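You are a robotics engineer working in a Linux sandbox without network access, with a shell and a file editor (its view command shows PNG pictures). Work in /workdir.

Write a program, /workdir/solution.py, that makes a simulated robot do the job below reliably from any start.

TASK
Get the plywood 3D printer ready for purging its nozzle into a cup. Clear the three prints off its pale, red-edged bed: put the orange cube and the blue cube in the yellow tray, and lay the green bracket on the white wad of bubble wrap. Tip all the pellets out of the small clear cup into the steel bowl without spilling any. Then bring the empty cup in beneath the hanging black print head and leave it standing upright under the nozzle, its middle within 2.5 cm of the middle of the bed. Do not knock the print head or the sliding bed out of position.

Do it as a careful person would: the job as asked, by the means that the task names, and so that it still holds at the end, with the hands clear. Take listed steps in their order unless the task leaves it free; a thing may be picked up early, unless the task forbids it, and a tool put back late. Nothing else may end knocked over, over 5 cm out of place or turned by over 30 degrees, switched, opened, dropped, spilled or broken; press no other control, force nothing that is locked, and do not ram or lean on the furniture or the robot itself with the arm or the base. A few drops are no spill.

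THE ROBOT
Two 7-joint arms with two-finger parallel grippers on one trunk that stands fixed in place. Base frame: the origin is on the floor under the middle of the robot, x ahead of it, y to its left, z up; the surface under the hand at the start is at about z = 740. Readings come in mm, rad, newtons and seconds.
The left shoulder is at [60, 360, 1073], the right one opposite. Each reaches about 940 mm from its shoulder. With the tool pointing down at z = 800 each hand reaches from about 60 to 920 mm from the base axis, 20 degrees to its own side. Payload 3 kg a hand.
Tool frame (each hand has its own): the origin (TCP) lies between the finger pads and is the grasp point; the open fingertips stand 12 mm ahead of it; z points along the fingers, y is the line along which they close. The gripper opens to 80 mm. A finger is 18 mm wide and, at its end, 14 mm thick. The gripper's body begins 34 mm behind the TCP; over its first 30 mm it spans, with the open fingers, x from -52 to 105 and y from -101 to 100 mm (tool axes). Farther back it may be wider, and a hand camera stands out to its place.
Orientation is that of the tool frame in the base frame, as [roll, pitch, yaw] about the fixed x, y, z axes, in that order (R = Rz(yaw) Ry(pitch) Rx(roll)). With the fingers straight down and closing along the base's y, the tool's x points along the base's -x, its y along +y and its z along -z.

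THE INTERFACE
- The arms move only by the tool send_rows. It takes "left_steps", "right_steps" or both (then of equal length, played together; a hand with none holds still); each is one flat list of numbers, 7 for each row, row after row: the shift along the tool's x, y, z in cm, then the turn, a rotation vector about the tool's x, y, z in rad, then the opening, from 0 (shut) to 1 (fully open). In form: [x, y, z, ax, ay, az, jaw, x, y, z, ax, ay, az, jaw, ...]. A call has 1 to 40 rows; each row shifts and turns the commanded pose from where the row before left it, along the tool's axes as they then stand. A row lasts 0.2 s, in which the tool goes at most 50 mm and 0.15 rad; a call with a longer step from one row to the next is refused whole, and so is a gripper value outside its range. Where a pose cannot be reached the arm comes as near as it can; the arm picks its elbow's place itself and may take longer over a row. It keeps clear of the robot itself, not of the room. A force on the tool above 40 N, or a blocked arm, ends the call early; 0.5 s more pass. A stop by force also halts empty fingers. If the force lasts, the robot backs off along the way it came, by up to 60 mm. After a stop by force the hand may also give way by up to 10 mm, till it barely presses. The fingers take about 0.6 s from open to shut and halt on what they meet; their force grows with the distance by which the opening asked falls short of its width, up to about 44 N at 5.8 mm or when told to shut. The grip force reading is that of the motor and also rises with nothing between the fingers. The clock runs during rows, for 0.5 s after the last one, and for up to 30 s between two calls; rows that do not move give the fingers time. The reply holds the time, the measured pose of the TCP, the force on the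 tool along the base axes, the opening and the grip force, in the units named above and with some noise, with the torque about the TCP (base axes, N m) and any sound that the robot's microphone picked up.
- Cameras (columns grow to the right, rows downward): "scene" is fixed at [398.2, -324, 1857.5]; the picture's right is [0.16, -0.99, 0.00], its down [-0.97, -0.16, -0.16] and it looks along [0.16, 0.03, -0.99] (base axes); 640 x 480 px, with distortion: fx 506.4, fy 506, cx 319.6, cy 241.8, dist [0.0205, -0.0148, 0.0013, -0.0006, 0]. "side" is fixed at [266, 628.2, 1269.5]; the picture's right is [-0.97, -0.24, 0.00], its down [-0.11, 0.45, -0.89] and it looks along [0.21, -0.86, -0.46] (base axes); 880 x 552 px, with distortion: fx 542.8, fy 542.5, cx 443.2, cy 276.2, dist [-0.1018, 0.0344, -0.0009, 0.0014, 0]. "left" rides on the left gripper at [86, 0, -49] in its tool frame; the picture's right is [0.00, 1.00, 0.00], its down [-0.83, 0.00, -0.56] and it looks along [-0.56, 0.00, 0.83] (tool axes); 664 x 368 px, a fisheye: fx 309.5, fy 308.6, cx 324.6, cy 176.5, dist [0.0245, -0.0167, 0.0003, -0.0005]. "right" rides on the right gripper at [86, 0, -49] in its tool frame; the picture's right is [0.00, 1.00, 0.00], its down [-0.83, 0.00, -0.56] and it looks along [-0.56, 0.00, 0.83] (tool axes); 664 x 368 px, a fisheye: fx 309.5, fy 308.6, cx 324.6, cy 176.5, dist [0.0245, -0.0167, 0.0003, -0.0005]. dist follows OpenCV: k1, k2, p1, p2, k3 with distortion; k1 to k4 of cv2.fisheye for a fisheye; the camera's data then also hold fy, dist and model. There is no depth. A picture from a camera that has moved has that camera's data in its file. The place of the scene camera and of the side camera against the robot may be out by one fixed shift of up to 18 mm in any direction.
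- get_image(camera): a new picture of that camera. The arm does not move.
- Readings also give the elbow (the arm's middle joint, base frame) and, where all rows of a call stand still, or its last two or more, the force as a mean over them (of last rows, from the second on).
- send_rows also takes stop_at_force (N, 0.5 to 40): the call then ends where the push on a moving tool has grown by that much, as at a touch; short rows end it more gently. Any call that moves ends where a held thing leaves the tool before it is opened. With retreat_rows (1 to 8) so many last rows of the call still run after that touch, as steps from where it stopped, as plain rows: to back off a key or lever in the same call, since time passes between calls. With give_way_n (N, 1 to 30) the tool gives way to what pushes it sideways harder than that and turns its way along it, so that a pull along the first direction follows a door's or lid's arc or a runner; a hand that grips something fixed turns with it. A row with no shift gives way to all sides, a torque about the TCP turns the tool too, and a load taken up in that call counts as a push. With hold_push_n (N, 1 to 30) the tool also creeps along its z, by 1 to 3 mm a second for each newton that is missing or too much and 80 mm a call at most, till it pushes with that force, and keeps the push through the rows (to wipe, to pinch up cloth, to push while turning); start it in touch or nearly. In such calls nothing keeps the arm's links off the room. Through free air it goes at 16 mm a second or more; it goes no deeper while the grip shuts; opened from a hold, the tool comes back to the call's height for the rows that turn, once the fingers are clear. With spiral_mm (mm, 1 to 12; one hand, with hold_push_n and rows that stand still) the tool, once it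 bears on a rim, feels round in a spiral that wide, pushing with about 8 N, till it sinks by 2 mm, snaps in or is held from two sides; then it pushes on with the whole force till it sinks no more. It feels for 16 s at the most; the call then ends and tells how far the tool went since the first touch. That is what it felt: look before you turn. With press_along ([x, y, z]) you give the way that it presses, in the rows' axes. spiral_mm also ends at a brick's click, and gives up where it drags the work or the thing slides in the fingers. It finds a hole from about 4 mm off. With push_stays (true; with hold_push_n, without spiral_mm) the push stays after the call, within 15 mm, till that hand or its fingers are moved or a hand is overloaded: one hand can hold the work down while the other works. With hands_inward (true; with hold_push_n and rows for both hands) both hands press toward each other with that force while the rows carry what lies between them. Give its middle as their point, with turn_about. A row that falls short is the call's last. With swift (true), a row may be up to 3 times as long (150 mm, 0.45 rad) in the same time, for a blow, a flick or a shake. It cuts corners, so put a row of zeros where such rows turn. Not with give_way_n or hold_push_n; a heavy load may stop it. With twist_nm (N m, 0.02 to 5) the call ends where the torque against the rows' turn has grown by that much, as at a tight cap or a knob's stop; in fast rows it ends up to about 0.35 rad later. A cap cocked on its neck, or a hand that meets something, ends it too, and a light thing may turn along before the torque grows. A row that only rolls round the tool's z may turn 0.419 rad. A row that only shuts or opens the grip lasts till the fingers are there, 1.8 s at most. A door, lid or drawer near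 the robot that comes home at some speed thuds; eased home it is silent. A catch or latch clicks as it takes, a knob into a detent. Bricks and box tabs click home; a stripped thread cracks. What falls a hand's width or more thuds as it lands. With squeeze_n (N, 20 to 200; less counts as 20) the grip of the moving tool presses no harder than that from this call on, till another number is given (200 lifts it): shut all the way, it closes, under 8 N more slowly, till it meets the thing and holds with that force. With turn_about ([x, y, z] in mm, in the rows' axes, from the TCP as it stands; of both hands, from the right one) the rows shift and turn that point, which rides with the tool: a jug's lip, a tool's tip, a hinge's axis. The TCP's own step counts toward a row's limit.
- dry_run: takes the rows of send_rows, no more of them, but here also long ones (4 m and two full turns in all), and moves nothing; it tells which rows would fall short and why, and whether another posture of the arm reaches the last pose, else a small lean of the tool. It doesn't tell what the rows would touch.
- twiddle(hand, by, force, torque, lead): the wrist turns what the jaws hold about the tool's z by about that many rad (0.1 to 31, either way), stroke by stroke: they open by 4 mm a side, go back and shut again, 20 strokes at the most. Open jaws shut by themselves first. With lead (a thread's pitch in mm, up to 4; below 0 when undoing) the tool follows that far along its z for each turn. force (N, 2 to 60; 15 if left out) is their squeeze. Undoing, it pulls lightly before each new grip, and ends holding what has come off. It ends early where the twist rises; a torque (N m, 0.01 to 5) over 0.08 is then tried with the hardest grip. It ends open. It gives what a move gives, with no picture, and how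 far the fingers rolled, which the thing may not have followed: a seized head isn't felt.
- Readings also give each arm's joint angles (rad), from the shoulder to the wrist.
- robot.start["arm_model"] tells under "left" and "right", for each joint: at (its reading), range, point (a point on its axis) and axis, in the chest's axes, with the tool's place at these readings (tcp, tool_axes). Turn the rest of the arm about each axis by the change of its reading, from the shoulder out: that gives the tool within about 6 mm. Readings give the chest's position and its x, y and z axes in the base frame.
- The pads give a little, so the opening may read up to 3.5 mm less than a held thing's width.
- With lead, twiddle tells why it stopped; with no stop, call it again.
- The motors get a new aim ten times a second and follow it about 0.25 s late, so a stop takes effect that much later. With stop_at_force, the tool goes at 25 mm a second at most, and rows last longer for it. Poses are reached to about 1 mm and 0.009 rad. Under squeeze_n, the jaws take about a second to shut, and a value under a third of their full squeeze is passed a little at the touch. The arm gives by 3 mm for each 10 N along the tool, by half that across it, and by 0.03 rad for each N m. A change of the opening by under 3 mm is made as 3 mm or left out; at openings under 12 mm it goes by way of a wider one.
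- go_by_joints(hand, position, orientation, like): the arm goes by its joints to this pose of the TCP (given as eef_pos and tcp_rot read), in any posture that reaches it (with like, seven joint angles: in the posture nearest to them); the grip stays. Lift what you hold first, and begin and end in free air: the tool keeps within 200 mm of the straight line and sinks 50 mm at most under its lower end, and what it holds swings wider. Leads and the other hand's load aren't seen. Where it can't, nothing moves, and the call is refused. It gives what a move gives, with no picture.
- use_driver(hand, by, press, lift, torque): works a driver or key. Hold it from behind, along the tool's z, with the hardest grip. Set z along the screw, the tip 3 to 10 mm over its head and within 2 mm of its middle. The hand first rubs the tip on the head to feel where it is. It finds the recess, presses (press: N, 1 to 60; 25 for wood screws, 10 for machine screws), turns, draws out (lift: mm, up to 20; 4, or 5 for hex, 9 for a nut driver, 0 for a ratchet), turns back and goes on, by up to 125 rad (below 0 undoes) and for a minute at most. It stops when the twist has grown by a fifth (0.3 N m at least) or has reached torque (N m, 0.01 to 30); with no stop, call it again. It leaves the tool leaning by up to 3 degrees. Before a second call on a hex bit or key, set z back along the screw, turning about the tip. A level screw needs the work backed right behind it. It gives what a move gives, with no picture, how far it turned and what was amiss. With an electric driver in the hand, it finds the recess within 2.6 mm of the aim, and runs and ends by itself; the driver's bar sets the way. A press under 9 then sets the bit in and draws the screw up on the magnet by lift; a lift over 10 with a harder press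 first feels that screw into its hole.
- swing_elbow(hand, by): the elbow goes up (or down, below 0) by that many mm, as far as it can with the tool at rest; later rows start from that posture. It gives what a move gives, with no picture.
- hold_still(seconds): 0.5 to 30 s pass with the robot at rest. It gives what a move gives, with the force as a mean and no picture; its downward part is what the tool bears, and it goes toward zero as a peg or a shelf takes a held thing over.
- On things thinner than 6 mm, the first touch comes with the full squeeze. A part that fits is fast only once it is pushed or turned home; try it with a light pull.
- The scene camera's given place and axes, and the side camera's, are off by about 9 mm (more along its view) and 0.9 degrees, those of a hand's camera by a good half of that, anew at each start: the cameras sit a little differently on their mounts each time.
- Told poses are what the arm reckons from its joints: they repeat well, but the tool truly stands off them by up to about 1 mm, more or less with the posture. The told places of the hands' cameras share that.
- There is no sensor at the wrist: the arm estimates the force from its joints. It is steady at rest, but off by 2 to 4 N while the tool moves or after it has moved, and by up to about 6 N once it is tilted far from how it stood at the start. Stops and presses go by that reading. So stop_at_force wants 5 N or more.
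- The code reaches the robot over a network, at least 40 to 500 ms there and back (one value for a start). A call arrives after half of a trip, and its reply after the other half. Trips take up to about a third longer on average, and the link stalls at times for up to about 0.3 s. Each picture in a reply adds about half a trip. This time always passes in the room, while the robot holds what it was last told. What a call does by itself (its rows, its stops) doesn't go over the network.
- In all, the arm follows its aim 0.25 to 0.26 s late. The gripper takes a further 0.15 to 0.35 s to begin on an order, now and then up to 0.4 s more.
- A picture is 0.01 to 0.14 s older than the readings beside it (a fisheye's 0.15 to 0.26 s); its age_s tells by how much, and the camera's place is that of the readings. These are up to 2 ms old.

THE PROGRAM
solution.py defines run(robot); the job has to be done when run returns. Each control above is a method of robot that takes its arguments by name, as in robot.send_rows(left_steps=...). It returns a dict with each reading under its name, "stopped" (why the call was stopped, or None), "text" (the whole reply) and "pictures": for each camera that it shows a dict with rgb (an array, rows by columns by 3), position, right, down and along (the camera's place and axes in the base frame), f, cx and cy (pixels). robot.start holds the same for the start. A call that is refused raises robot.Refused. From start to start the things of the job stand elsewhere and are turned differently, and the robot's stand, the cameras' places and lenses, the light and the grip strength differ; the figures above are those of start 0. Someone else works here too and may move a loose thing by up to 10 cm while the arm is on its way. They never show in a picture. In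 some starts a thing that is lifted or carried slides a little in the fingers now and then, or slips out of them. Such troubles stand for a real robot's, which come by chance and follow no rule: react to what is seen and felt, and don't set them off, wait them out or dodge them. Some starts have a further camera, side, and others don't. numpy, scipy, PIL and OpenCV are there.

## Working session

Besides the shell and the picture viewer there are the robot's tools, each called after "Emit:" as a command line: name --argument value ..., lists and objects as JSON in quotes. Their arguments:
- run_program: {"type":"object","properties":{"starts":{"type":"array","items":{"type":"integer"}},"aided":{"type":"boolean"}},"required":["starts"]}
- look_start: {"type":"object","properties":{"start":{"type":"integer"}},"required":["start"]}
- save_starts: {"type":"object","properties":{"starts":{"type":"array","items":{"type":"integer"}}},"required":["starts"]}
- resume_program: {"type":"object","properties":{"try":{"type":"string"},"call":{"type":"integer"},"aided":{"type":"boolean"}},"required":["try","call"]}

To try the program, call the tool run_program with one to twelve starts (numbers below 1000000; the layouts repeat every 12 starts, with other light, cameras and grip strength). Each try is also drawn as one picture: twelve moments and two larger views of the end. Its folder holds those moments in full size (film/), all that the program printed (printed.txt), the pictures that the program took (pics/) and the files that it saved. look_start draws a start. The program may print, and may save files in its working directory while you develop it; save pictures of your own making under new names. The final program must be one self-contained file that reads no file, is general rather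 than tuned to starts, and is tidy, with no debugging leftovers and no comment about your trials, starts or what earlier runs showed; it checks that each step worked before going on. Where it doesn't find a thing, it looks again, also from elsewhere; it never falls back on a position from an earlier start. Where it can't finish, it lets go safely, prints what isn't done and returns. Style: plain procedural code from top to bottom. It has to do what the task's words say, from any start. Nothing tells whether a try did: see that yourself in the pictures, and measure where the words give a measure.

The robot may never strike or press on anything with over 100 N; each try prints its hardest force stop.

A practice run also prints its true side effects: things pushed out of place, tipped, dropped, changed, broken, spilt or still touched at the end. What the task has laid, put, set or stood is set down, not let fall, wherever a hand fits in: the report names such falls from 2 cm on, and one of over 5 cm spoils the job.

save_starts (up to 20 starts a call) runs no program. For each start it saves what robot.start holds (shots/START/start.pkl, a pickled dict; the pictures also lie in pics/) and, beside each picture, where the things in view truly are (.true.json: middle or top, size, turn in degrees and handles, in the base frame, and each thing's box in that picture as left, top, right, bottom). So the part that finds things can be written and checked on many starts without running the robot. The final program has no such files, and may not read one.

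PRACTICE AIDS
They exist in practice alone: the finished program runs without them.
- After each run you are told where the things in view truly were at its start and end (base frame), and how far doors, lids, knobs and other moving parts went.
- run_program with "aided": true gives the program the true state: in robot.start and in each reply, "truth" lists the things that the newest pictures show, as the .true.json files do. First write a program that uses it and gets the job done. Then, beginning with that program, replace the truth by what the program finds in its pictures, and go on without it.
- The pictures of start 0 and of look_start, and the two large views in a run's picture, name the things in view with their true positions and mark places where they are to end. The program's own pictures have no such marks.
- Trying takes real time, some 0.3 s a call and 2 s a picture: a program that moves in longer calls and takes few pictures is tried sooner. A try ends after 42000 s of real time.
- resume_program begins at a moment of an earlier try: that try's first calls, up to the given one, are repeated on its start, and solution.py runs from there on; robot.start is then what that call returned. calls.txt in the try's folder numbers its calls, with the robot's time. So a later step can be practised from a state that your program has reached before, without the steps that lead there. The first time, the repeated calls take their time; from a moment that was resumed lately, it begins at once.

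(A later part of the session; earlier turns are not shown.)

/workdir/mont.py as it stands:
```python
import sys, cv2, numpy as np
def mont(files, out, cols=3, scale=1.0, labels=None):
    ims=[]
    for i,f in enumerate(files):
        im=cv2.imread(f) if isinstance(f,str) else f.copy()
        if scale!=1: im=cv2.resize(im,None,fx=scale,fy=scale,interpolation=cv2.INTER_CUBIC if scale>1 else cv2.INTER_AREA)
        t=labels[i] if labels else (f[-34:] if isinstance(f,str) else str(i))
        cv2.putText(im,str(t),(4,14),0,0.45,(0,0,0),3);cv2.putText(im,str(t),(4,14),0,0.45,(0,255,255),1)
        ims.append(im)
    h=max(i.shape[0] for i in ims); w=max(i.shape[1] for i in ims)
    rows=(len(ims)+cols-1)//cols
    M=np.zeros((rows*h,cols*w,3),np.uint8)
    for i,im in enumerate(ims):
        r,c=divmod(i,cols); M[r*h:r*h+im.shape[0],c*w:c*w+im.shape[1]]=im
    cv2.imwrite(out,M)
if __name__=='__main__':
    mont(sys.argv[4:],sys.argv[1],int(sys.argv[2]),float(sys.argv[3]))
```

```bash
cd /workdir; cat src/d_job.py; cat src/dev_log.py
```

```text
# ---------------------------------------------------------------- looking for things

def look_at(job, place, distance, steepness=60, headings=(0, 720)):
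    """Point the hand camera down at a place from about that distance; give the names of what it sees."""
    beside_cup = job["held"] == "cup"

    def poses(heading, pitch, lean, far, across, back):
        axes = attitude(heading, pitch, lean)
        aside = np.radians(across + np.sign(across) * 25 * beside_cup)
        sight = np.c_[-np.sin(np.radians(back)) * np.cos(aside), np.sin(aside), np.cos(np.radians(back)) * np.cos(aside)]
        sight = np.einsum("nij,nj->ni", axes, sight)
        cost = (over(steepness, np.degrees(np.arcsin(-sight[:, 2]))) / 15) ** 2 + (far - 1) ** 2
        tcp = place - sight * distance * far[:, None] - axes @ CAMERA
        return [(tcp, axes)], cost + (lean / 60) ** 2 + (across / 60) ** 2 + (over(880, tcp[:, 2]) / 20) ** 2

    if job["held"] is None:
        set_fingers(job, 80)
    ranges = [headings, (-15, 0 if beside_cup else 55), (-15, 15), (0.7, 1.3), (-15, 15), (24, 38)]
    travel(job, choose_posture(job, poses, ranges, obstacles(job), job["width"], [*load_balls(job), (0, 0, 0, 30, 60)], 250)[1][0])
    return look(job)


def survey(job):
    """Take the hand well clear, and look the whole table over from there."""
    def poses(heading, pitch, x, y):
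        tcp = job["bed"]["at"] + np.c_[x - 290, y + 260, 0 * x + 250]
        return [(tcp, attitude(heading, pitch))], ((heading - 180) ** 2 + x ** 2 + y ** 2) / 200 ** 2

    set_fingers(job, 80)
    travel(job, choose_posture(job, poses, [(170, 190), (18, 24), (-40, 40), (-40, 40)], obstacles(job), 80, (), 100)[1][0])
    look(job)


def find_bed(job):
    """Find the bed, turning the hand for other views if need be; then measure it from two more sides."""
    first = joints(job)
    for roll in 0.5, -0.5, 0:
        if locate_bed(job):
            break
        swing(job, first + roll * np.eye(7)[6])
    else:
        raise RuntimeError("it is not to be seen")
    look(job)
    views = [job["view"]]
    for x, y, distance, headings in (-20, 0, 250, (30, 110)), (-70, -30, 160, (240, 340)):
        look_at(job, job["bed"]["at"] + level(job["bed"]["turn"], x, y), distance, 55, headings)
        views.append(job["view"])
        calibrate(job, views)


def find_things(job):
    survey(job)
    for name in SIZE:
        find(job, name)


def known(job, name):
    return name in job["things"] and bool(job["things"][name]["views"])


def find(job, name):
    """Make sure that a thing's place is known: look where it last was, then over the bed and the table."""
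    places = [job["things"][name]["at"]] * 2 if name in job["things"] else []
    places += [job["bed"]["at"] + level(job["bed"]["turn"], x, y) - UP * z for x, y, z in
               ((-330, 330, 72), (-330, 560, 72), (-20, 0, 0), (-380, 40, 50), (-190, 120, 72), (-230, -60, 72), (-80, 240, 72))]
    for count, place in enumerate(places * 2):
        if known(job, name):
            return
        try:
            look_at(job, place, (280, 200)[count % 2], (70, 50)[count // len(places)])
        except RuntimeError as trouble:
            print(f"Looking for the {name}: {trouble}.")
    if not known(job, name):
        raise RuntimeError(f"the {name} is nowhere to be seen")


def approach(job, name, plan, tolerance):
    """Go to the last posture of plan() and look; plan anew as long as the thing is not where it was taken to be.

    The planned joint angles come back, with the thing's shift since they were planned.
    """
    held = job["held"]
    for _ in range(5):
        find(job, name)
        if job["held"] != held:
            raise RuntimeError(f"the {held} is no longer in the hand")
        before, q = job["things"][name], plan()
        travel(job, q[-1])
        if name not in look(job):
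            job["things"][name]["views"] = []
            continue
        now = job["things"][name]
        shift, turned = now["at"] - before["at"], wrap(now["turn"] - before["turn"], SYMMETRY[name])
        if np.linalg.norm(shift) < tolerance and abs(turned) < 10 and now["size"] == before["size"]:
            return q, shift
    raise RuntimeError(f"the place of the {name} stays unsure")


# ---------------------------------------------------------------- handling things

def plan_grasp(job, name, opening):
    """Joint angles from the grasp of a thing back to a pose clear above it."""
    thing, boxes = job["things"][name], obstacles(job, name)
    size, turn = thing["size"], thing["turn"]

    def poses(heading, pitch, lean, height, slant):
        askew, hold, cost = wrap(heading - turn - 90, min(SYMMETRY[name], 180)), thing["at"], 0.05 * slant ** 2
        if name == "cup":
            # With the camera's side low, raising it later tips the cup away from the hand's body.
            hold, cost = hold + level(heading, 4), cost + ((pitch + 48) / 20) ** 2
        else:
            cost += (lean / 20) ** 2 + (pitch / 130) ** 2 + ((height - 18) / 20) ** 2
        if name == "bracket":
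            # It is taken by the edges of its upright plate or, where there is no room for that, by the plate's top.
            by_top = (abs(askew) > 50) & (size[2] >= 40)
            askew, height = np.where(by_top, wrap(askew, 90), askew), np.where(by_top, size[2] + 2, height)
            hold = hold + level(turn, 0, np.where(by_top, size[1] / 2 - 2, 15 * (size[1] < 50)))
            # A slanted hand spares the arm a tight fold at the wad, which lies close to the shoulder.
            cost += 0.5 * by_top + (askew / 28) ** 6 + 0.3 * over(1, abs(pitch) / 28)
        way_out = 50 * (UP - level(heading, np.tan(np.radians(pitch * slant))))
        passing = free_space(boxes, thing["at"] + way_out / 2, thing["at"][2])
        cost += np.tanh((askew / 25) ** 2) + (over(np.hypot(*size[:2]) / 2 - 8 * (name == "cup"), passing) / 10) ** 2
        return [(hold + UP * height[:, None] + way_out * part, attitude(heading, pitch, lean)) for part in (0, 0.45, 1)], cost

    set_fingers(job, opening)
    ranges = [(-52, -25), (0, 0), (64, 64)] if name == "cup" else [(-32, 62), (-22, 22), (17, size[2] - 5)]
    return choose_posture(job, poses, [(0, 720), *ranges, (0, 1)], boxes, opening)[1]


def pick(job, name):
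    """Grasp a thing and lift it."""
    narrowest, opening, squeeze = (55, 80, 20) if name == "cup" else (2, 54, 200)
    q, shift = approach(job, name, lambda: plan_grasp(job, name, opening), 5)
    thing, target, above = job["things"][name], forward(job["arm"], q)[0][0] + shift, tool(job)[0]
    if np.linalg.norm(shift) > 2:
        slide(job, above + shift)
    slide(job, target, 5, stop_at_force=10)
    reached = np.linalg.norm(tool(job)[0] - target) < 6
    if reached:
        set_fingers(job, 0, squeeze_n=squeeze)
    if not reached or not narrowest < job["width"] < opening - 6:
        set_fingers(job, min(opening + 4, 80))
        slide(job, above, 10)
        thing["views"] = []
        raise RuntimeError("the grasp missed" if reached else "the fingers met something")
    tcp, axes = tool(job)
    # A thing that lies flat against the pads has turned with them; one that is held by its corners has not.
    kept = (1, job["width"] > thing["size"][0] + 1.5, 1)
    upward, under_weight = UP @ axes * kept, thing["at"] + level(thing["turn"], 0, 7 * (name == "bracket"))
    job.update({"held": name, "held width": job["width"], "upward": upward / np.linalg.norm(upward),
                "foot": (under_weight - tcp) @ axes * (1, name == "bracket", 1), "facing": level(thing["turn"], 1) @ axes})
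    slide(job, above, 8)


def plan_setting(job, middle, turn, reach):
    """Joint angles from setting the held thing down, within reach (x, y) of middle, back to a pose above."""
    size, boxes, upward = job["things"][job["held"]]["size"], obstacles(job), job["upward"]
    pitch, lean = np.degrees([np.arcsin(upward[0]), np.arctan2(-upward[1], -upward[2])])
    radius = size[0] / 2 if job["held"] == "cup" else np.hypot(*size[:2]) / 2

    def poses(heading, tipped, x, y):
        axes, spot = attitude(heading, pitch + tipped, lean), middle + level(turn, x, y)
        tcp = spot + UP * size[1] / 2 * abs(np.sin(np.radians(tipped)))[:, None] - axes @ job["foot"]
        cost = (tipped / 25) ** 2 + 0.1 * (x / reach[0]) ** 2 + 0.1 * (y / reach[1]) ** 2
        cost += (over(radius + 14, free_space(boxes, spot + UP * 10, middle[2])) / 10) ** 2
        cost += (over(job["bed"]["at"][0] + TABLE_FRONT + 45, spot[:, 0]) / 30) ** 2
        return [(tcp + UP * height, axes) for height in (0, 25, 55)], cost

    most = {"cup": 0, "bracket": 5}.get(job["held"], 20)
    ranges = [(0, 720), (-most, most), (-reach[0], reach[0]), (-reach[1], reach[1])]
    return choose_posture(job, poses, ranges, boxes, min(job["width"] + 18, 80))[1]


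def set_down(job, target):
    """Lower the TCP to target, or till the held thing touches; let go, rise and look at it."""
    name, above = job["held"], tool(job)[0]
    if not slide(job, target + UP * 14, 5, stop_at_force=9):
        slide(job, target, 2, stop_at_force=7)
    if tool(job)[0][2] > target[2] + 18:
        slide(job, above, 10)
        raise RuntimeError("something is in the way")
    tcp, axes = tool(job)
    job["held"], facing = None, axes @ job["facing"]
    job["things"][name].update(at=tcp + axes @ job["foot"], turn=np.degrees(np.arctan2(facing[1], facing[0])), views=[])
    set_fingers(job, min(job["width"] + 18, 80))
    slide(job, np.r_[tcp[:2], above[2]], 10)
    if name == "cup" or name not in look(job):
        look_at(job, job["things"][name]["at"] + UP * SIZE[name][2] / 2, 200, 70)
    find(job, name)


def lies_on(job, name, support):
    if not (known(job, name) and support in job["things"]):
        return False
    thing, under = job["things"][name], job["things"][support]
    offset = level(-under["turn"], *(thing["at"] - under["at"])[:2])
    return all(abs(offset[:2]) < np.array(under["size"][:2]) / 2 - 12)


def clear_print(job, name, support):
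    """Take a print to the tray or the wad, and see that it lies there."""
    def plan():
        under = job["things"][support]
        return plan_setting(job, under["at"] + UP * FLOOR[support], under["turn"], (55, 25) if support == "tray" else (12, 2))

    if job["held"] is None:
        find(job, support)
        find(job, name)
        if lies_on(job, name, support):
            return
        pick(job, name)
    q, shift = approach(job, support, plan, 8)
    set_down(job, forward(job["arm"], q)[0][0] + shift)
    if not lies_on(job, name, support):
        raise RuntimeError(f"the {name} has not come to lie on the {support}")


def plan_pour(job, tilt):
    """Joint angles from the cup tipped by tilt over the bowl back to a pose beside the bowl that shows it."""
    bowl, upward = job["things"]["bowl"]["at"] + UP * SIZE["bowl"][2], job["upward"]
    pitch = np.degrees(np.arctan2(upward[0], -upward[2]))
    lip = job["foot"] + upward * SIZE["cup"][2] + np.cross((0, 1, 0), upward) * SIZE["cup"][0] / 2

    def poses(heading, higher, side):
        stops = []
        for tipped, height, aside in ((tilt, 18, 0), (115, 15, 0), (102, 15, 0), (90, 17, 0), (75, 30, 0), (55, 58, 0), (42, 95, 135)):
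            axes = attitude(heading, pitch + tipped)
            over_bowl = bowl + level(heading, 15, aside * np.sign(side)) + UP * (height + higher[:, None])
            stops.append((over_bowl - axes @ lip, axes))
        return stops, (higher / 25) ** 2

    return choose_posture(job, poses, [(0, 720), (0, 35), (-1, 1)], obstacles(job), job["width"], load_balls(job), 300)[1]


def pour(job):
    """Tip the pellets into the bowl, and see that none is left in the cup."""
    if job["held"] is None:
        for name in "bowl", "cup":
            if name not in look_at(job, job["things"][name]["at"] + UP * 40, 230):
                job["things"][name]["views"] = []
                find(job, name)
        pick(job, "cup")
    q, _ = approach(job, "bowl", lambda: plan_pour(job, 136 if job["poured"] else 128), 6)
    for posture in q[-2], q[-3]:
        swing(job, posture)
    for start, end in zip(q[-3::-1], q[-4::-1]):
        swing(job, (start + end) / 2)
        swing(job, end)
    command(job, "hold_still", seconds=1.5)
    job["poured"] = True
    for posture in q[3], q[5], q[6]:
        swing(job, posture)
    look(job)
    tcp, axes = tool(job)
    if flecks(job, tcp + axes @ (job["foot"] + 18 * job["upward"]), 19) > 0.45:
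        raise RuntimeError("there are still pellets in the cup")
    job["emptied"] = True


def cup_stands(job):
    return known(job, "cup") and np.linalg.norm(job["things"]["cup"]["at"] - job["bed"]["at"]) < 19


def stand_cup(job):
    """Stand the cup under the nozzle, which hangs a little before the bed's middle, and see that it is there."""
    if job["held"] is None:
        find(job, "cup")
        if cup_stands(job):
            return
        pick(job, "cup")
    q = plan_setting(job, job["bed"]["at"] + level(job["bed"]["turn"], -5), 0, (1, 1))
    travel(job, q[-1])
    set_down(job, forward(job["arm"], q)[0][0])
    if not cup_stands(job):
        raise RuntimeError("the cup does not stand in the middle of the bed")


def put_aside(job):
    """Set whatever is still held down on a free spot of the table."""
    if job["held"]:
        middle = np.r_[(job["bed"]["at"] + level(job["bed"]["turn"], -290, 380))[:2], TABLE]
        q = plan_setting(job, middle, job["bed"]["turn"], (140, 200))
        travel(job, q[-1])
        set_down(job, forward(job["arm"], q)[0][0])


# ---------------------------------------------------------------- the job

def attempt(job, what, tries, step, *arguments):
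    """Do a step, and again while it goes wrong. Tell whether it worked."""
    for _ in range(tries):
        try:
            step(job, *arguments)
            return True
        except RuntimeError as trouble:
            print(f"{what}: {trouble}.")
    return False


def run(robot):
    job = {"robot": robot, "reply": robot.start, "arm": arm_model(robot.start, "right"), "things": {}, "held": None,
           "opening": 80.0, "width": robot.start["right_gripper_width"], "white": np.ones(3), "mount": np.zeros(6),
           "poured": False, "emptied": False}
    if attempt(job, "Making room", 2, make_room) and attempt(job, "Finding the bed", 3, find_bed):
        if attempt(job, "Finding the things", 2, find_things):
            # The second round is for a print that the others had hemmed in.
            for name, support in [*PRINTS.items()] * 2:
                if not attempt(job, f"Clearing the {name}", 5, clear_print, name, support):
                    if not attempt(job, "Letting go", 3, put_aside):
                        break
        if all(lies_on(job, *pair) for pair in PRINTS.items()) and attempt(job, "Pouring", 4, pour):
            attempt(job, "Standing the cup", 5, stand_cup)
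        attempt(job, "Letting go", 3, put_aside)
        attempt(job, "Withdrawing", 2, survey)
    undone = [f"{name} to the {support}" for name, support in PRINTS.items() if not lies_on(job, name, support)]
    undone += ["pellets into the bowl"] * (not job["emptied"]) + ["cup under the nozzle"] * (not cup_stands(job))
    print("Not done: " + "; ".join(undone) if undone else "Done.")
# ================= development only =================
import pickle, time
np.set_printoptions(suppress=True, precision=1, linewidth=200)
DEV = dict(truth={}, meta=[], calls=[])
NAMES = {'printed bracket': 'bracket', 'pellet cup': 'cup', 'sorting bowl': 'bowl', 'kitting tray floor': 'tray', 'wad of bubble wrap': 'wad', 'plywood printer bed': 'bed'}
def note(*a):
    line = '%5.1f ' % DEV['job']['reply']['time'] + ' '.join(str(x) for x in a)
    DEV['calls'].append(line); print(line)
def bare(job): return {a: dict(b, views=len(b['views'])) for a, b in job['things'].items()}
def take_truth(job, truth):
    W, seen = DEV['truth'], {}
    cubes = [t for t in truth if t['name'] == 'test cube']
    if len(cubes) == 2: seen['orange cube'], seen['blue cube'] = cubes
    elif cubes:
        where = lambda n: tool(job)[0] if DEV.get('carried') == n else W.get(n, {'centre': [9e3] * 3})['centre']
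        seen[min(list(PRINTS)[:2], key=lambda n: np.linalg.norm(np.array(cubes[0]['centre']) - where(n)))] = cubes[0]
    for t in truth:
        if t['name'] in NAMES: seen[NAMES[t['name']]] = t
    for n, t in seen.items():
        t.setdefault('centre', t.get('top'))
        if n == job['held']:
            tcp, axes = tool(job); off = (np.array(t['centre']) - tcp) @ axes - job['foot'] + 7 * (n == 'bracket') * np.cross(job['upward'], job['facing']) - job['upward'] * job['things'][n]['size'][2] / 2
            tilt = np.degrees(np.arccos(np.clip(axes[2] @ job['upward'], -1, 1)))
            if np.linalg.norm(off) > 3.5 or abs(tilt - t['tilt']) > 4: note('in hand', n, 'off', off, 'tilt %.0f/%.0f' % (t['tilt'], tilt))
        elif n == DEV.get('carried'):
            note('lies', n, t['centre'], t['tilt']); DEV['carried'] = None
        elif n in W and np.linalg.norm(np.array(t['centre']) - W[n]['centre']) > 2.5: note('MOVED', n, W[n]['centre'], W[n].get('yaw'), '->', t['centre'], t.get('yaw'), t.get('tilt'), 'tcp', tool(job)[0].round())
        W[n] = t
    return seen
def spy(job):
    robot = job['robot']; DEV['job'] = job
    class Spy:
        start, Refused = robot.start, robot.Refused
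        def __getattr__(self, control):
            def call(**k):
                before = job['reply']; r = getattr(robot, control)(**k)
                if job['held']: DEV['carried'] = job['held']
                DEV['n'] = DEV.get('n', 0) + 1
                if control == 'get_image':
                    DEV['seen'] = take_truth(job, r.get('truth', []))
                    DEV['meta'].append(dict(n=DEV['n'], camera=k['camera'], truth=dict(DEV['truth']), seen=list(DEV['seen']), tool=tool(job), time=before['time'], things=bare(job),
                                            **{key: job.get(key) for key in ('held', 'width', 'foot', 'upward', 'poured', 'mount', 'bed')}))
                    return r
                extra = ''
                if control == 'go_by_joints' and k['hand'] == 'right':
                    arm = job['arm']; _, _, tu, sh = forward(arm, np.array([k['like'], r['right_joint angles']]))
                    P = np.einsum('nkij,kj->nki', tu[:, arm['link']], arm['middle']) + sh[:, arm['link']]; d = np.linalg.norm(P[0] - P[1], axis=1)
                    extra = 'dev elbow %.0f wrist %.0f' % (d[:5].max(), d[-4:].max())
                    if d[:5].max() > 40 or d[-4:].max() > 22: note(DEV['n'], extra, np.round(k['like'], 2).tolist(), r['right_joint angles'])
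                if control != 'hold_still': DEV['calls'].append('%5.1f #%d %s %s w%.1f F%s q%s %s %s' % (r['time'], DEV['n'], control[:4], r['right_eef_pos'], r['right_gripper_width'], r['right_wrist_force'], np.round(r['right_joint angles'], 2).tolist(), extra, r['stopped'] or ''))
                odd = {a: b for a, b in r.items() if a not in robot.start and 'allow' not in a and 'mean' not in a and 'stop' not in a}
                if r['stopped'] or odd: note('#%d' % DEV['n'], control, r['stopped'], r['right_eef_pos'], r['right_wrist_force'], r['right_gripper_width'], str(odd)[:200])
                return r
            return call
    job['robot'] = Spy()
    take_truth(job, robot.start.get('truth', []))
plain_attempt, plain_run, plain_choose = attempt, run, choose_posture
def attempt(job, what, *a):
    if DEV.get('job') is not job: spy(job)
    DEV['calls'].append('--- ' + what)
    return plain_attempt(job, what, *a)
def choose_posture(job, poses, *a, **k):
    x, q = plain_choose(job, poses, *a, **k); DEV['calls'].append('    %s %s' % (poses.__qualname__.split('.')[0], x)); return x, q
plain_locate, plain_flecks, plain_calibrate = locate, flecks, calibrate
def locate(job, view, name):
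    job['last fit'] = None; old = job['things'].get(name); th = plain_locate(job, view, name); lf = job['last fit']
    if lf and (th or lf[3][0] > .5 and lf[4][0] > .5):
        line = '      #%d %s %s %s %.0f %s fit %.2f/%.2f' % (DEV['n'], 'saw' if th else 'no', name, (lf[0] - job['bed']['at'] * (1, 1, 0)).round(), wrap(lf[1], 360), '' if lf[2] == SIZE[name] else np.array(lf[2]), lf[3][0], lf[4][0])
        t = DEV['seen'].get(name); loud = th and old and np.linalg.norm(th['at'] - old['at']) > 15
        if t:
            e = lf[0] - np.r_[t['centre'][:2], t.get('foot_top_z', [740])[0]]; a = wrap(lf[1] - t['yaw'], SYMMETRY[name]); line += ' err %s %.0f' % (e.round(), a)
            loud = loud or th and (np.linalg.norm(e) > 9 or abs(a) > 15)
        DEV['calls'].append(line)
        if loud: print(line)
    return th
def flecks(job, *a):
    v = plain_flecks(job, *a); note('flecks %.2f' % v); return v
def calibrate(job, views):
    plain_calibrate(job, views)
    if len(views) == 3: note('bed', job['bed']['at'], '%.1f' % job['bed']['turn'], job['mount'])
def run(robot):
    t = time.process_time()
    try: plain_run(robot)
    finally:
        job = DEV['job']; print('cpu %.0f' % (time.process_time() - t))
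        pickle.dump(dict(meta=DEV['meta'], things=bare(job), bed=job.get('bed'), mount=job.get('mount')), open('meta.pkl', 'wb')); open('log.txt', 'w').write('\n'.join(DEV['calls']) + '\n')
```

```bash
cd /workdir; ls runs | tail -8; ls runs/009_start4; grep -n -A60 "Clearing the bracket" runs/009_start4/log.txt | head -90 | cut -c1-200
```

```text
008_start18
008_start19
008_start21
008_start23
009_start14
009_start19
009_start23
009_start4
calls.txt
film
film.png
log.txt
meta.pkl
pics
printed.txt
solution.py
106:--- Clearing the bracket
107-121.2 #79 send [313.1, 185.6, 820.0] w54.0 F[-1.1, 0.6, 0.2] q[1.74, 0.6, -0.58, 2.21, -0.26, 0.12, 1.18]  
108-    plan_grasp [157.2 -28.2  -0.8  17.6   0. ]
109-125.0 #80 go_b [513.1, 6.9, 876.8] w54.0 F[-0.2, -1.2, 0.8] q[1.49, 0.47, -0.76, 2.29, -0.09, 0.26, 0.55] dev elbow 3 wrist 3 
110-126.8 #81 go_b [592.8, -226.0, 910.3] w54.0 F[0.5, -0.7, 0.3] q[1.24, 0.32, -0.94, 2.36, 0.1, 0.39, -0.1] dev elbow 6 wrist 4 
111-128.5 #82 go_b [730.2, -353.0, 904.1] w54.0 F[0.2, 0.6, 1.5] q[0.72, 0.6, -0.67, 2.05, 0.5, 0.2, 0.14] dev elbow 2 wrist 2 
112-131.3 #85 send [730.1, -353.2, 903.6] w79.9 F[0.3, 0.3, 0.3] q[0.72, 0.6, -0.67, 2.05, 0.5, 0.19, 0.14]  
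113-    look_at [661.5  41.5   1.    1.   -6.9  30.7]
114-133.0 #86 go_b [651.6, -322.0, 908.8] w79.9 F[0.4, -0.5, 2.6] q[1.14, 0.56, -1.01, 2.23, 0.37, 0.39, -0.34] dev elbow 7 wrist 4 
115-134.5 #87 go_b [564.4, -308.7, 925.3] w79.9 F[-0.3, 1.0, 0.1] q[1.59, 0.52, -1.38, 2.41, 0.3, 0.6, -0.86] dev elbow 10 wrist 5 
116-136.0 #88 go_b [616.5, -302.0, 964.5] w79.9 F[0.4, -0.3, 0.5] q[1.56, 0.65, -1.38, 2.28, 0.21, 0.59, -1.38] dev elbow 10 wrist 5 
117-137.5 #89 go_b [661.3, -283.0, 999.2] w79.9 F[-2.5, -0.8, -0.4] q[1.54, 0.79, -1.38, 2.16, 0.14, 0.57, -1.91] dev elbow 14 wrist 8 
118-      #91 saw wad [-412.  -32.  740.] 83  fit 0.87/1.00 err [-4. -2.  0.] 1
119-      #91 saw bracket [-98. 103. 812.] 155  fit 0.97/1.00 err [ 0. -0. -0.] 1
120-141.5 #92 send [661.4, -282.6, 999.1] w54.0 F[-2.9, -1.5, 0.6] q[1.54, 0.79, -1.38, 2.16, 0.14, 0.57, -1.91]  
121-    plan_grasp [245.1 -27.5  -0.   19.1   0.7]
122-143.1 #93 go_b [625.0, -294.6, 933.0] w54.0 F[0.3, -1.0, 0.3] q[1.31, 0.51, -1.14, 2.22, 0.12, 0.61, -1.71] dev elbow 12 wrist 6 
123-144.2 #94 go_b [592.9, -272.5, 923.4] w54.0 F[1.1, -0.2, 0.2] q[1.18, 0.31, -1.0, 2.28, 0.29, 0.65, -1.64] dev elbow 6 wrist 3 
124-146.9 #95 go_b [633.9, -330.2, 881.3] w54.0 F[-1.9, 0.6, 2.7] q[-0.04, 0.33, 0.04, 2.2, 0.86, 0.57, -1.87] dev elbow 1 wrist 1 
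125-      #97 saw bracket [-99. 102. 812.] 155  fit 0.74/1.00 err [-1. -1.  0.] 1
126-152.0 #98 send [640.0, -316.0, 831.4] w54.0 F[-0.7, -0.9, 2.1] q[-0.04, 0.46, 0.08, 2.16, 0.94, 0.49, -1.95]  
127-153.6 #99 send [640.1, -316.0, 831.1] w30.0 F[-1.1, -0.2, 1.8] q[-0.04, 0.46, 0.09, 2.16, 0.95, 0.48, -1.95]  
128-155.6 #100 send [634.2, -330.1, 881.6] w30.0 F[-0.5, 1.2, -0.8] q[-0.04, 0.33, 0.04, 2.21, 0.86, 0.56, -1.87]  
129-    plan_setting [366.7  -5.    0.8   0.2]
130-157.7 #101 go_b [524.9, -308.9, 887.9] w30.0 F[-0.3, -0.8, 0.5] q[-0.05, 0.14, 0.08, 2.4, 0.44, 0.78, -2.51] dev elbow 3 wrist 2 
131-159.4 #102 go_b [407.7, -341.6, 891.2] w30.0 F[-0.3, -1.2, -0.4] q[-0.04, -0.04, 0.1, 2.61, -0.02, 0.98, -3.12] dev elbow 2 wrist 1 
132-161.2 #103 go_b [342.4, -434.3, 882.5] w30.0 F[-0.7, -0.4, -1.5] q[-0.16, -0.08, -0.02, 2.69, -0.18, 1.08, -3.3] dev elbow 3 wrist 2 
133-      #105 saw wad [-410.  -27.  740.] 81  fit 0.80/0.64 err [-2.  3.  0.] -1
134-166.4 #106 send [344.1, -429.7, 841.0] w30.0 F[0.9, -1.3, -0.4] q[-0.15, 0.05, -0.01, 2.69, -0.19, 0.96, -3.27]  
135-168.4 #107 send [344.6, -429.8, 827.8] w30.0 F[2.0, -2.1, 0.6] q[-0.15, 0.1, -0.01, 2.68, -0.19, 0.92, -3.26]  
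136-170.2 #108 send [344.6, -429.8, 827.8] w48.1 F[2.1, -2.2, 0.8] q[-0.15, 0.1, -0.01, 2.68, -0.19, 0.92, -3.26]  
137-172.0 #109 send [344.9, -429.5, 882.5] w48.1 F[-1.4, 1.1, -0.5] q[-0.15, -0.07, -0.01, 2.68, -0.17, 1.08, -3.29]  
138-173.1 lies bracket [306.0, -436.0, 824.0] 6
139-      #111 saw wad [-410.  -27.  740.] 81  fit 0.74/0.66 err [-2.  3.  0.] -1
140-      #111 no bracket [-437.  -29.  807.] -89  fit 0.61/1.00 err [2. 2. 6.] -4
141-176.6 #112 send [344.9, -429.5, 882.4] w79.9 F[-1.5, 1.2, -0.2] q[-0.15, -0.07, -0.01, 2.68, -0.17, 1.08, -3.29]  
142-    look_at [608.6  47.1   1.7   1.    8.9  34.4]
143-178.7 #113 go_b [363.9, -387.3, 887.9] w79.9 F[0.7, -2.0, -1.6] q[-0.06, -0.04, 0.11, 2.64, -0.27, 1.13, -2.57] dev elbow 1 wrist 1 
144-180.5 #114 go_b [379.2, -340.1, 892.9] w79.9 F[1.1, -2.2, -1.1] q[0.03, 0.0, 0.22, 2.59, -0.38, 1.18, -1.85] dev elbow 1 wrist 1 
145-182.2 #115 go_b [380.5, -361.6, 910.9] w79.9 F[-0.2, -1.5, -0.8] q[0.03, -0.06, 0.23, 2.62, -0.53, 1.21, -1.18] dev elbow 4 wrist 1 
146-183.9 #116 go_b [385.9, -378.8, 929.6] w79.9 F[0.6, -1.0, -1.9] q[0.34, -0.12, -0.07, 2.66, -0.7, 1.25, -0.48] dev elbow 1 wrist 1 
147-      #118 saw wad [-410.  -27.  740.] 81  fit 0.82/0.92 err [-2.  3.  0.] -1
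148-      #118 saw bracket [-438.  -30.  807.] -85  fit 0.66/1.00 err [1. 2. 6.] -0
149---- Clearing the orange cube
150---- Clearing the blue cube
151:--- Clearing the bracket
152---- Pouring
153-    look_at [299.5  30.3  -1.8   1.1  -5.8  26.8]
154-189.3 #119 go_b [421.3, 13.9, 944.6] w79.9 F[-0.2, -1.4, 1.0] q[0.89, 0.22, 0.06, 2.12, -0.53, 1.13, -0.82] dev elbow 1 wrist 1 
155-      #121 saw tray [-384.  594.  740.] 8  fit 0.81/0.38 err [-0.  0.  0.] 0
156-      #121 saw bowl [-275.  373.  740.] -52  fit 0.90/1.00 err [ 0. -1.  0.] -0
157-      #121 saw cup [-410.  404.  740.] -148  fit 0.76/0.87 err [-2.  0.  0.] -0
158-      #121 saw orange cube [-379.  594.  743.] 109  fit 0.90/0.44 err [-0.  0. -1.] -0
159-    look_at [326.7  42.9  -2.6   1.1  -0.9  24.9]
160-195.5 #122 go_b [249.4, 60.9, 920.2] w79.9 F[0.4, -0.9, -0.4] q[0.87, 0.21, 0.51, 2.28, -0.81, 1.23, -0.65] dev elbow 1 wrist 1 
161-      #124 saw tray [-384.  594.  740.] 8  fit 0.87/0.80 err [-0.  0.  0.] 0
162-      #124 saw wad [-409.  -27.  740.] 81  fit 0.85/0.33 err [-1.  3.  0.] -1
163-      #124 saw bowl [-275.  373.  740.] -50  fit 0.90/0.54 err [-0. -0.  0.] -0
164-      #124 saw cup [-408.  404.  740.] -144  fit 0.83/1.00 err [0. 0. 0.] 0
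165-      #124 saw orange cube [-379.  594.  743.] 109  fit 0.91/1.00 err [ 0.  0. -1.] -0
166-      #124 saw blue cube [-431.  591.  743.] 113  fit 0.90/0.67 err [ 0.  1. -1.] 1
167-    plan_grasp [ 47.9 -48.8   0.   64.    0.4]
168-201.9 #125 go_b [281.9, 42.4, 900.6] w79.9 F[0.7, 0.5, -0.8] q[0.83, 0.31, 0.43, 2.16, -0.61, 1.32, -1.25] dev elbow 3 wrist 2 
169-203.5 #126 go_b [306.8, 27.5, 882.8] w79.9 F[3.1, -1.0, -1.6] q[0.84, 0.42, 0.31, 2.03, -0.4, 1.42, -1.86] dev elbow 4 wrist 1 
170-205.3 #127 go_b [328.9, 17.6, 866.5] w79.9 F[0.7, -1.3, -1.2] q[0.85, 0.52, 0.17, 1.9, -0.19, 1.5, -2.48] dev elbow 1 wrist 1 
171-206.8 #128 go_b [351.2, 13.7, 854.3] w79.9 F[0.4, -1.8, -1.6] q[0.8, 0.62, 0.1, 1.78, -0.01, 1.59, -3.07] dev elbow 8 wrist 4 
172-      #130 saw bowl [-275.  375.  740.] -47  fit 0.86/0.41 err [0. 2. 0.] 0
173-      #130 saw cup [-408.  404.  740.] -124  fit 0.75/0.91 err [0. 0. 0.] -0
174-213.1 #131 send [339.1, 3.3, 803.3] w79.9 F[1.9, -1.5, -1.5] q[0.79, 0.68, 0.11, 1.83, -0.02, 1.48, -3.06]  
175-215.4 #132 send [339.2, 3.5, 803.4] w62.5 F[1.9, -1.5, -1.6] q[0.79, 0.68, 0.11, 1.83, -0.02, 1.48, -3.06]  
176-217.6 #133 send [351.5, 12.9, 854.8] w62.5 F[-0.9, -4.1, -1.8] q[0.8, 0.62, 0.1, 1.78, -0.01, 1.59, -3.07]  
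177-    plan_pour [614.4   0.   -1. ]
178-219.2 #134 go_b [373.8, -13.0, 886.1] w62.5 F[-0.3, -1.1, -2.5] q[0.75, 0.39, 0.09, 2.01, -0.04, 1.36, -3.12] dev elbow 6 wrist 3 
179-220.9 #135 go_b [369.6, -19.5, 882.2] w62.5 F[1.4, -0.8, -1.8] q[0.82, 0.27, 0.03, 2.19, -0.04, 1.12, -2.45] dev elbow 6 wrist 3 
180-222.5 #136 go_b [362.2, -26.1, 883.7] w62.5 F[0.6, -1.0, -2.2] q[1.06, 0.15, -0.22, 2.38, 0.0, 0.87, -1.8] dev elbow 2 wrist 1 
181-224.2 #137 go_b [348.4, -34.4, 888.0] w62.5 F[-0.2, -1.1, -1.2] q[1.08, 0.03, -0.23, 2.57, 0.01, 0.62, -1.13] dev elbow 1 wrist 1 
182-225.9 #138 go_b [326.1, -44.7, 892.6] w62.5 F[-0.5, -0.3, -0.5] q[1.23, -0.09, -0.38, 2.75, 0.04, 0.36, -0.49] dev elbow 3 wrist 2 
183-      #140 saw bowl [-276.  374.  740.] -61  fit 0.90/1.00 err [-1.  1.  0.] 0
184-230.8 #141 go_b [456.1, -77.1, 864.2] w62.5 F[-0.8, 0.6, -0.4] q[1.14, 0.24, -0.49, 2.39, 0.09, 0.62, -0.71] dev elbow 2 wrist 2 
185-232.8 #142 go_b [458.7, -68.2, 846.8] w62.5 F[2.2, -0.6, -1.8] q[1.2, 0.44, -0.5, 2.13, -0.06, 0.99, -0.56] dev elbow 4 wrist 3 
186-233.8 #143 go_b [461.7, -64.4, 842.4] w62.5 F[1.5, -1.7, -1.4] q[1.2, 0.54, -0.48, 2.01, -0.08, 1.15, -0.55] dev elbow 5 wrist 2 
187-234.8 #144 go_b [461.6, -60.6, 839.9] w62.5 F[1.8, -1.0, -2.9] q[1.23, 0.63, -0.5, 1.9, -0.09, 1.3, -0.53] dev elbow 2 wrist 2 
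188-235.8 #145 go_b [464.1, -56.8, 839.4] w62.5 F[0.7, -0.8, -1.8] q[1.22, 0.71, -0.49, 1.8, -0.1, 1.42, -0.53] dev elbow 3 wrist 2 
189-236.8 #146 go_b [463.9, -52.0, 840.4] w62.5 F[2.1, -2.2, -2.6] q[1.25, 0.8, -0.52, 1.69, -0.1, 1.55, -0.54] dev elbow 3 wrist 2 
190-237.8 #147 go_b [466.4, -48.3, 840.5] w62.5 F[0.9, -2.8, -3.8] q[1.2, 0.87, -0.46, 1.57, -0.16, 1.69, -0.53] dev elbow 6 wrist 2 
191-238.7 #148 go_b [466.5, -43.7, 841.5] w62.5 F[-0.1, -1.9, -3.7] q[1.2, 0.96, -0.46, 1.45, -0.18, 1.82, -0.54] dev elbow 7 wrist 4 
192-239.8 #149 go_b [469.4, -40.2, 841.8] w62.2 F[1.5, -4.4, -2.9] q[1.18, 1.06, -0.46, 1.31, -0.21, 1.96, -0.57] dev elbow 7 wrist 3 
193-240.8 #150 go_b [468.5, -35.0, 842.9] w62.2 F[0.1, -3.9, -3.5] q[1.18, 1.16, -0.46, 1.18, -0.24, 2.1, -0.6] dev elbow 7 wrist 3 
194-244.2 #152 go_b [476.3, -49.4, 840.2] w62.2 F[1.4, -0.7, -2.5] q[1.17, 0.88, -0.44, 1.54, -0.18, 1.7, -0.55] dev elbow 8 wrist 4 
195-245.6 #153 go_b [461.6, -59.7, 839.5] w62.2 F[0.7, 0.4, -2.0] q[1.23, 0.64, -0.5, 1.9, -0.08, 1.3, -0.53] dev elbow 2 wrist 1 
```

```bash
cd /workdir; ls runs/009_start4/pics | head -80 | tr '\n' ' '; python3 - <<'E'
import pickle
m=pickle.load(open('runs/009_start4/meta.pkl','rb'))['meta']
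for i,x in enumerate(m):
    if 90<x['n']<120: print(i,x['n'],x['held'],x['truth'].get('bracket'),x['tool'][0])
E
```

```text
000_left.json 000_left.png 000_right.json 000_right.png 000_scene.json 000_scene.png 000_side.json 000_side.png 007_right.json 007_right.png 009_right.json 009_right.png 015_right.json 015_right.png 025_right.json 025_right.png 031_right.json 031_right.png 041_right.json 041_right.png 057_right.json 057_right.png 065_right.json 065_right.png 074_right.json 074_right.png 089_right.json 089_right.png 097_right.json 097_right.png 104_right.json 104_right.png 112_right.json 112_right.png 119_right.json 119_right.png 129_right.json 129_right.png 136_right.json 136_right.png 144_right.json 144_right.png 148_right.json 148_right.png 151_right.json 151_right.png 158_right.json 158_right.png 170_right.json 170_right.png 188_right.json 188_right.png 208_right.json 208_right.png 215_right.json 215_right.png 12 91 None {'name': 'printed bracket', 'centre': [647.0, -302.0, 832.0], 'size': [30.0, 44.0, 40.0], 'yaw': 154.0, 'tilt': 0, 'foot_top_z': [812.0, 852.0]} [ 661.4 -282.6  999.1]
13 97 None {'name': 'printed bracket', 'centre': [647.0, -302.0, 832.0], 'size': [30.0, 44.0, 40.0], 'yaw': 154.0, 'tilt': 0, 'foot_top_z': [812.0, 852.0]} [ 633.9 -330.   881.3]
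14 105 bracket {'name': 'printed bracket', 'centre': [328.0, -436.0, 885.0], 'size': [30.0, 44.0, 40.0], 'yaw': -84.0, 'tilt': 5, 'foot_top_z': [863.0, 907.0]} [ 342.4 -434.3  882.6]
15 111 None {'name': 'printed bracket', 'centre': [306.0, -436.0, 824.0], 'size': [30.0, 44.0, 40.0], 'yaw': -85.0, 'tilt': 6, 'foot_top_z': [801.0, 846.0]} [ 344.9 -429.5  882.4]
16 118 None {'name': 'printed bracket', 'centre': [306.0, -436.0, 824.0], 'size': [30.0, 44.0, 40.0], 'yaw': -85.0, 'tilt': 6, 'foot_top_z': [801.0, 846.0]} [ 385.9 -378.7  929.7]
```

```bash
cd /workdir; python3 mont.py tmp/m.png 2 1 runs/009_start4/pics/{119,129,136,144}_right.png; sed -n 100,135p runs/009_start4/calls.txt | cut -c1-150
```

```text
100 155.6 s send_rows
101 157.7 s go_by_joints
102 159.4 s go_by_joints
103 161.2 s go_by_joints
104 162.3 s hold_still
105 162.3 s get_image
106 166.4 s send_rows
107 168.4 s send_rows
108 170.2 s send_rows
109 172.0 s send_rows
110 173.1 s hold_still
111 173.2 s get_image
112 176.6 s send_rows
113 178.7 s go_by_joints
114 180.5 s go_by_joints
115 182.2 s go_by_joints
116 183.9 s go_by_joints
117 185.0 s hold_still
118 185.1 s get_image
119 189.3 s go_by_joints
120 190.4 s hold_still
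121 190.5 s get_image
122 195.5 s go_by_joints
123 196.6 s hold_still
124 196.7 s get_image
125 201.9 s go_by_joints
126 203.5 s go_by_joints
127 205.3 s go_by_joints
128 206.8 s go_by_joints
129 207.9 s hold_still
130 208.0 s get_image
131 213.1 s send_rows
132 215.4 s send_rows
133 217.6 s send_rows
134 219.2 s go_by_joints
135 220.9 s go_by_joints
```

View /workdir/tmp/m.png

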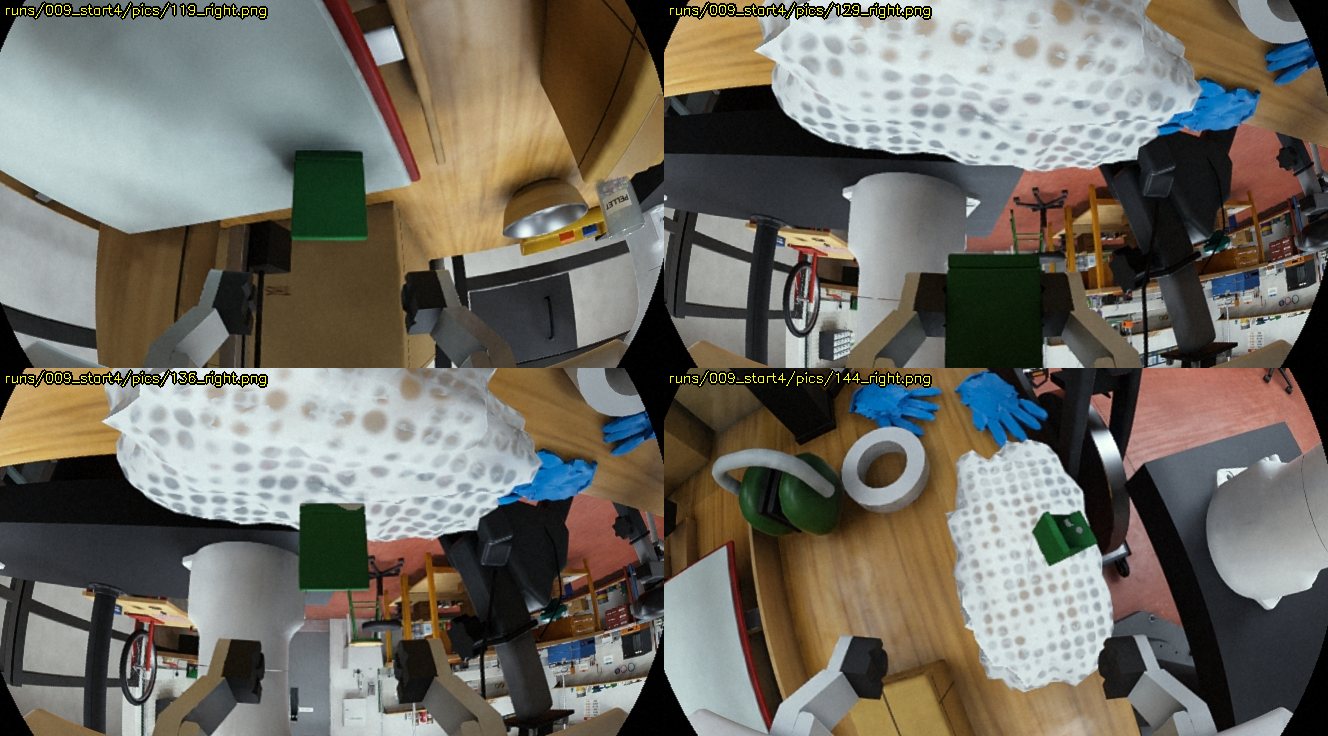

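```bash
cd /workdir; cat > w2.py <<'E'
import pickle,glob,re,numpy as np,sys
np.set_printoptions(suppress=True,precision=0)
for d in sorted(glob.glob(sys.argv[1] if len(sys.argv)>1 else 'runs/*')):
    try: m=pickle.load(open(d+'/meta.pkl','rb'))
    except Exception: continue
    m=m['meta'] if isinstance(m,dict) else m
    log=open(d+'/log.txt').read()
    for a,b in zip(m,m[1:]):
        if a.get('held')=='bracket' and b.get('held') is None:
            try:
                w=a['truth']['wad']; A=a['truth']['bracket']; B=m[-1]['truth']['bracket']
            except KeyError: continue
            rel=None
            for n in range(a['n']+1,b['n']):
                r=re.search(r'#%d send \[(.*?)\] w(\S+) F(\[.*?\]).*\] +(.*)'%n,log)
                if r and float(r[2])<40: rel=np.array(eval(r[1])); F=r[3]; st=r[4]
            if rel is None: continue
            c,s=np.cos(np.radians(w['yaw'])),np.sin(np.radians(w['yaw'])); R=np.array([[c,s,0],[-s,c,0],[0,0,1]])
            o=np.r_[w['centre'][:2],0]
            p0=R@(np.array(A['centre'])+rel-a['tool'][0]-o); p1=R@(np.array(B['centre'])-o)
            up=R@(a['tool'][1]@a['upward'])
            print(d[5:],'wad',w['centre'],w['yaw'],'| rel',p0,'low %.0f'%(A['foot_top_z'][0]+rel[2]-a['tool'][0][2]),'yaw %.0f'%((A['yaw']-w['yaw']+180)%360-180),'tilt',A['tilt'],np.degrees(up[:2]),'| end',p1,'yaw %.0f'%((B['yaw']-w['yaw']+180)%360-180),B['tilt'],B['foot_top_z'],F,st[:20])
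E
python3 w2.py
```

```text
007_start0 wad [387.0, -484.0, 775.0] -98.0 | rel [ -6.   2. 832.] low 810 yaw 22 tilt 5 [-2.  5.] | end [ -3.  -1. 827.] yaw 21 6 [805.0, 849.0] [0.0, 0.8, 0.6] 
007_start10 wad [337.0, -434.0, 775.0] -98.0 | rel [-20.   7. 833.] low 810 yaw 17 tilt 9 [-3.  8.] | end [-19.   3. 828.] yaw 11 6 [805.0, 850.0] [1.0, 1.2, 1.3] 
007_start8 wad [287.0, -534.0, 775.0] -98.0 | rel [-20.   6. 833.] low 810 yaw 3 tilt 8 [-1.  8.] | end [-19.   2. 828.] yaw 0 6 [805.0, 850.0] [0.4, -0.9, 2.4] 
008_start13 wad [301.0, -406.0, 775.0] -88.0 | rel [  6.  -1. 832.] low 812 yaw -40 tilt 1 [-0. -0.] | end [  9.  -7. 826.] yaw -39 6 [803.0, 848.0] [0.4, 1.4, 2.2] 
008_start15 wad [337.0, -484.0, 775.0] -98.0 | rel [ -5.  -2. 830.] low 810 yaw -155 tilt 1 [-0.  1.] | end [ -2.  -7. 826.] yaw -160 6 [804.0, 848.0] [-0.6, -1.3, 0.0] 
008_start17 wad [337.0, -434.0, 775.0] -98.0 | rel [-19.   4. 831.] low 810 yaw -169 tilt 4 [-1.  4.] | end [-22.  -5. 827.] yaw -179 6 [805.0, 850.0] [0.6, 0.6, 0.5] 
008_start18 wad [337.0, -434.0, 775.0] -98.0 | rel [-19.  12. 834.] low 810 yaw -170 tilt 9 [-2.  9.] | end [-17.  -6. 827.] yaw 170 6 [804.0, 849.0] [0.0, -1.0, -1.1] 
008_start21 wad [337.0, -484.0, 775.0] -98.0 | rel [-19.  11. 832.] low 809 yaw -172 tilt 10 [-1. 10.] | end [-17.  -2. 827.] yaw 173 6 [805.0, 850.0] [0.5, -0.6, 0.2] 
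008_start23 wad [287.0, -484.0, 775.0] -98.0 | rel [-24.   8. 836.] low 812 yaw -4 tilt 11 [ 1. 11.] | end [ 17. 115. 760.] yaw 20 0 [740.0, 780.0] [0.4, -0.8, 2.8] 
009_start14 wad [337.0, -434.0, 775.0] -98.0 | rel [ -5.  -7. 882.] low 862 yaw -55 tilt 1 [-0.  0.] | end [ -4.  -9. 826.] yaw -55 6 [804.0, 848.0] [-2.3, 0.4, -1.6] 
009_start19 wad [337.0, -434.0, 775.0] -98.0 | rel [ -3.   6. 830.] low 806 yaw -166 tilt 5 [ 1. -5.] | end [ -4.   5. 827.] yaw -164 6 [805.0, 849.0] [-0.4, 0.9, -0.6] 
009_start23 wad [287.0, -484.0, 775.0] -98.0 | rel [-16.  -5. 830.] low 808 yaw -66 tilt 5 [-4. -2.] | end [-14.  -9. 826.] yaw -67 6 [805.0, 848.0] [0.1, -0.5, 7.0] 
009_start4 wad [337.0, -434.0, 775.0] -98.0 | rel [ -2.  -7. 830.] low 808 yaw 14 tilt 5 [-1.  5.] | end [  6. -30. 824.] yaw 13 6 [801.0, 846.0] [2.0, -2.1, 0.6] 
```

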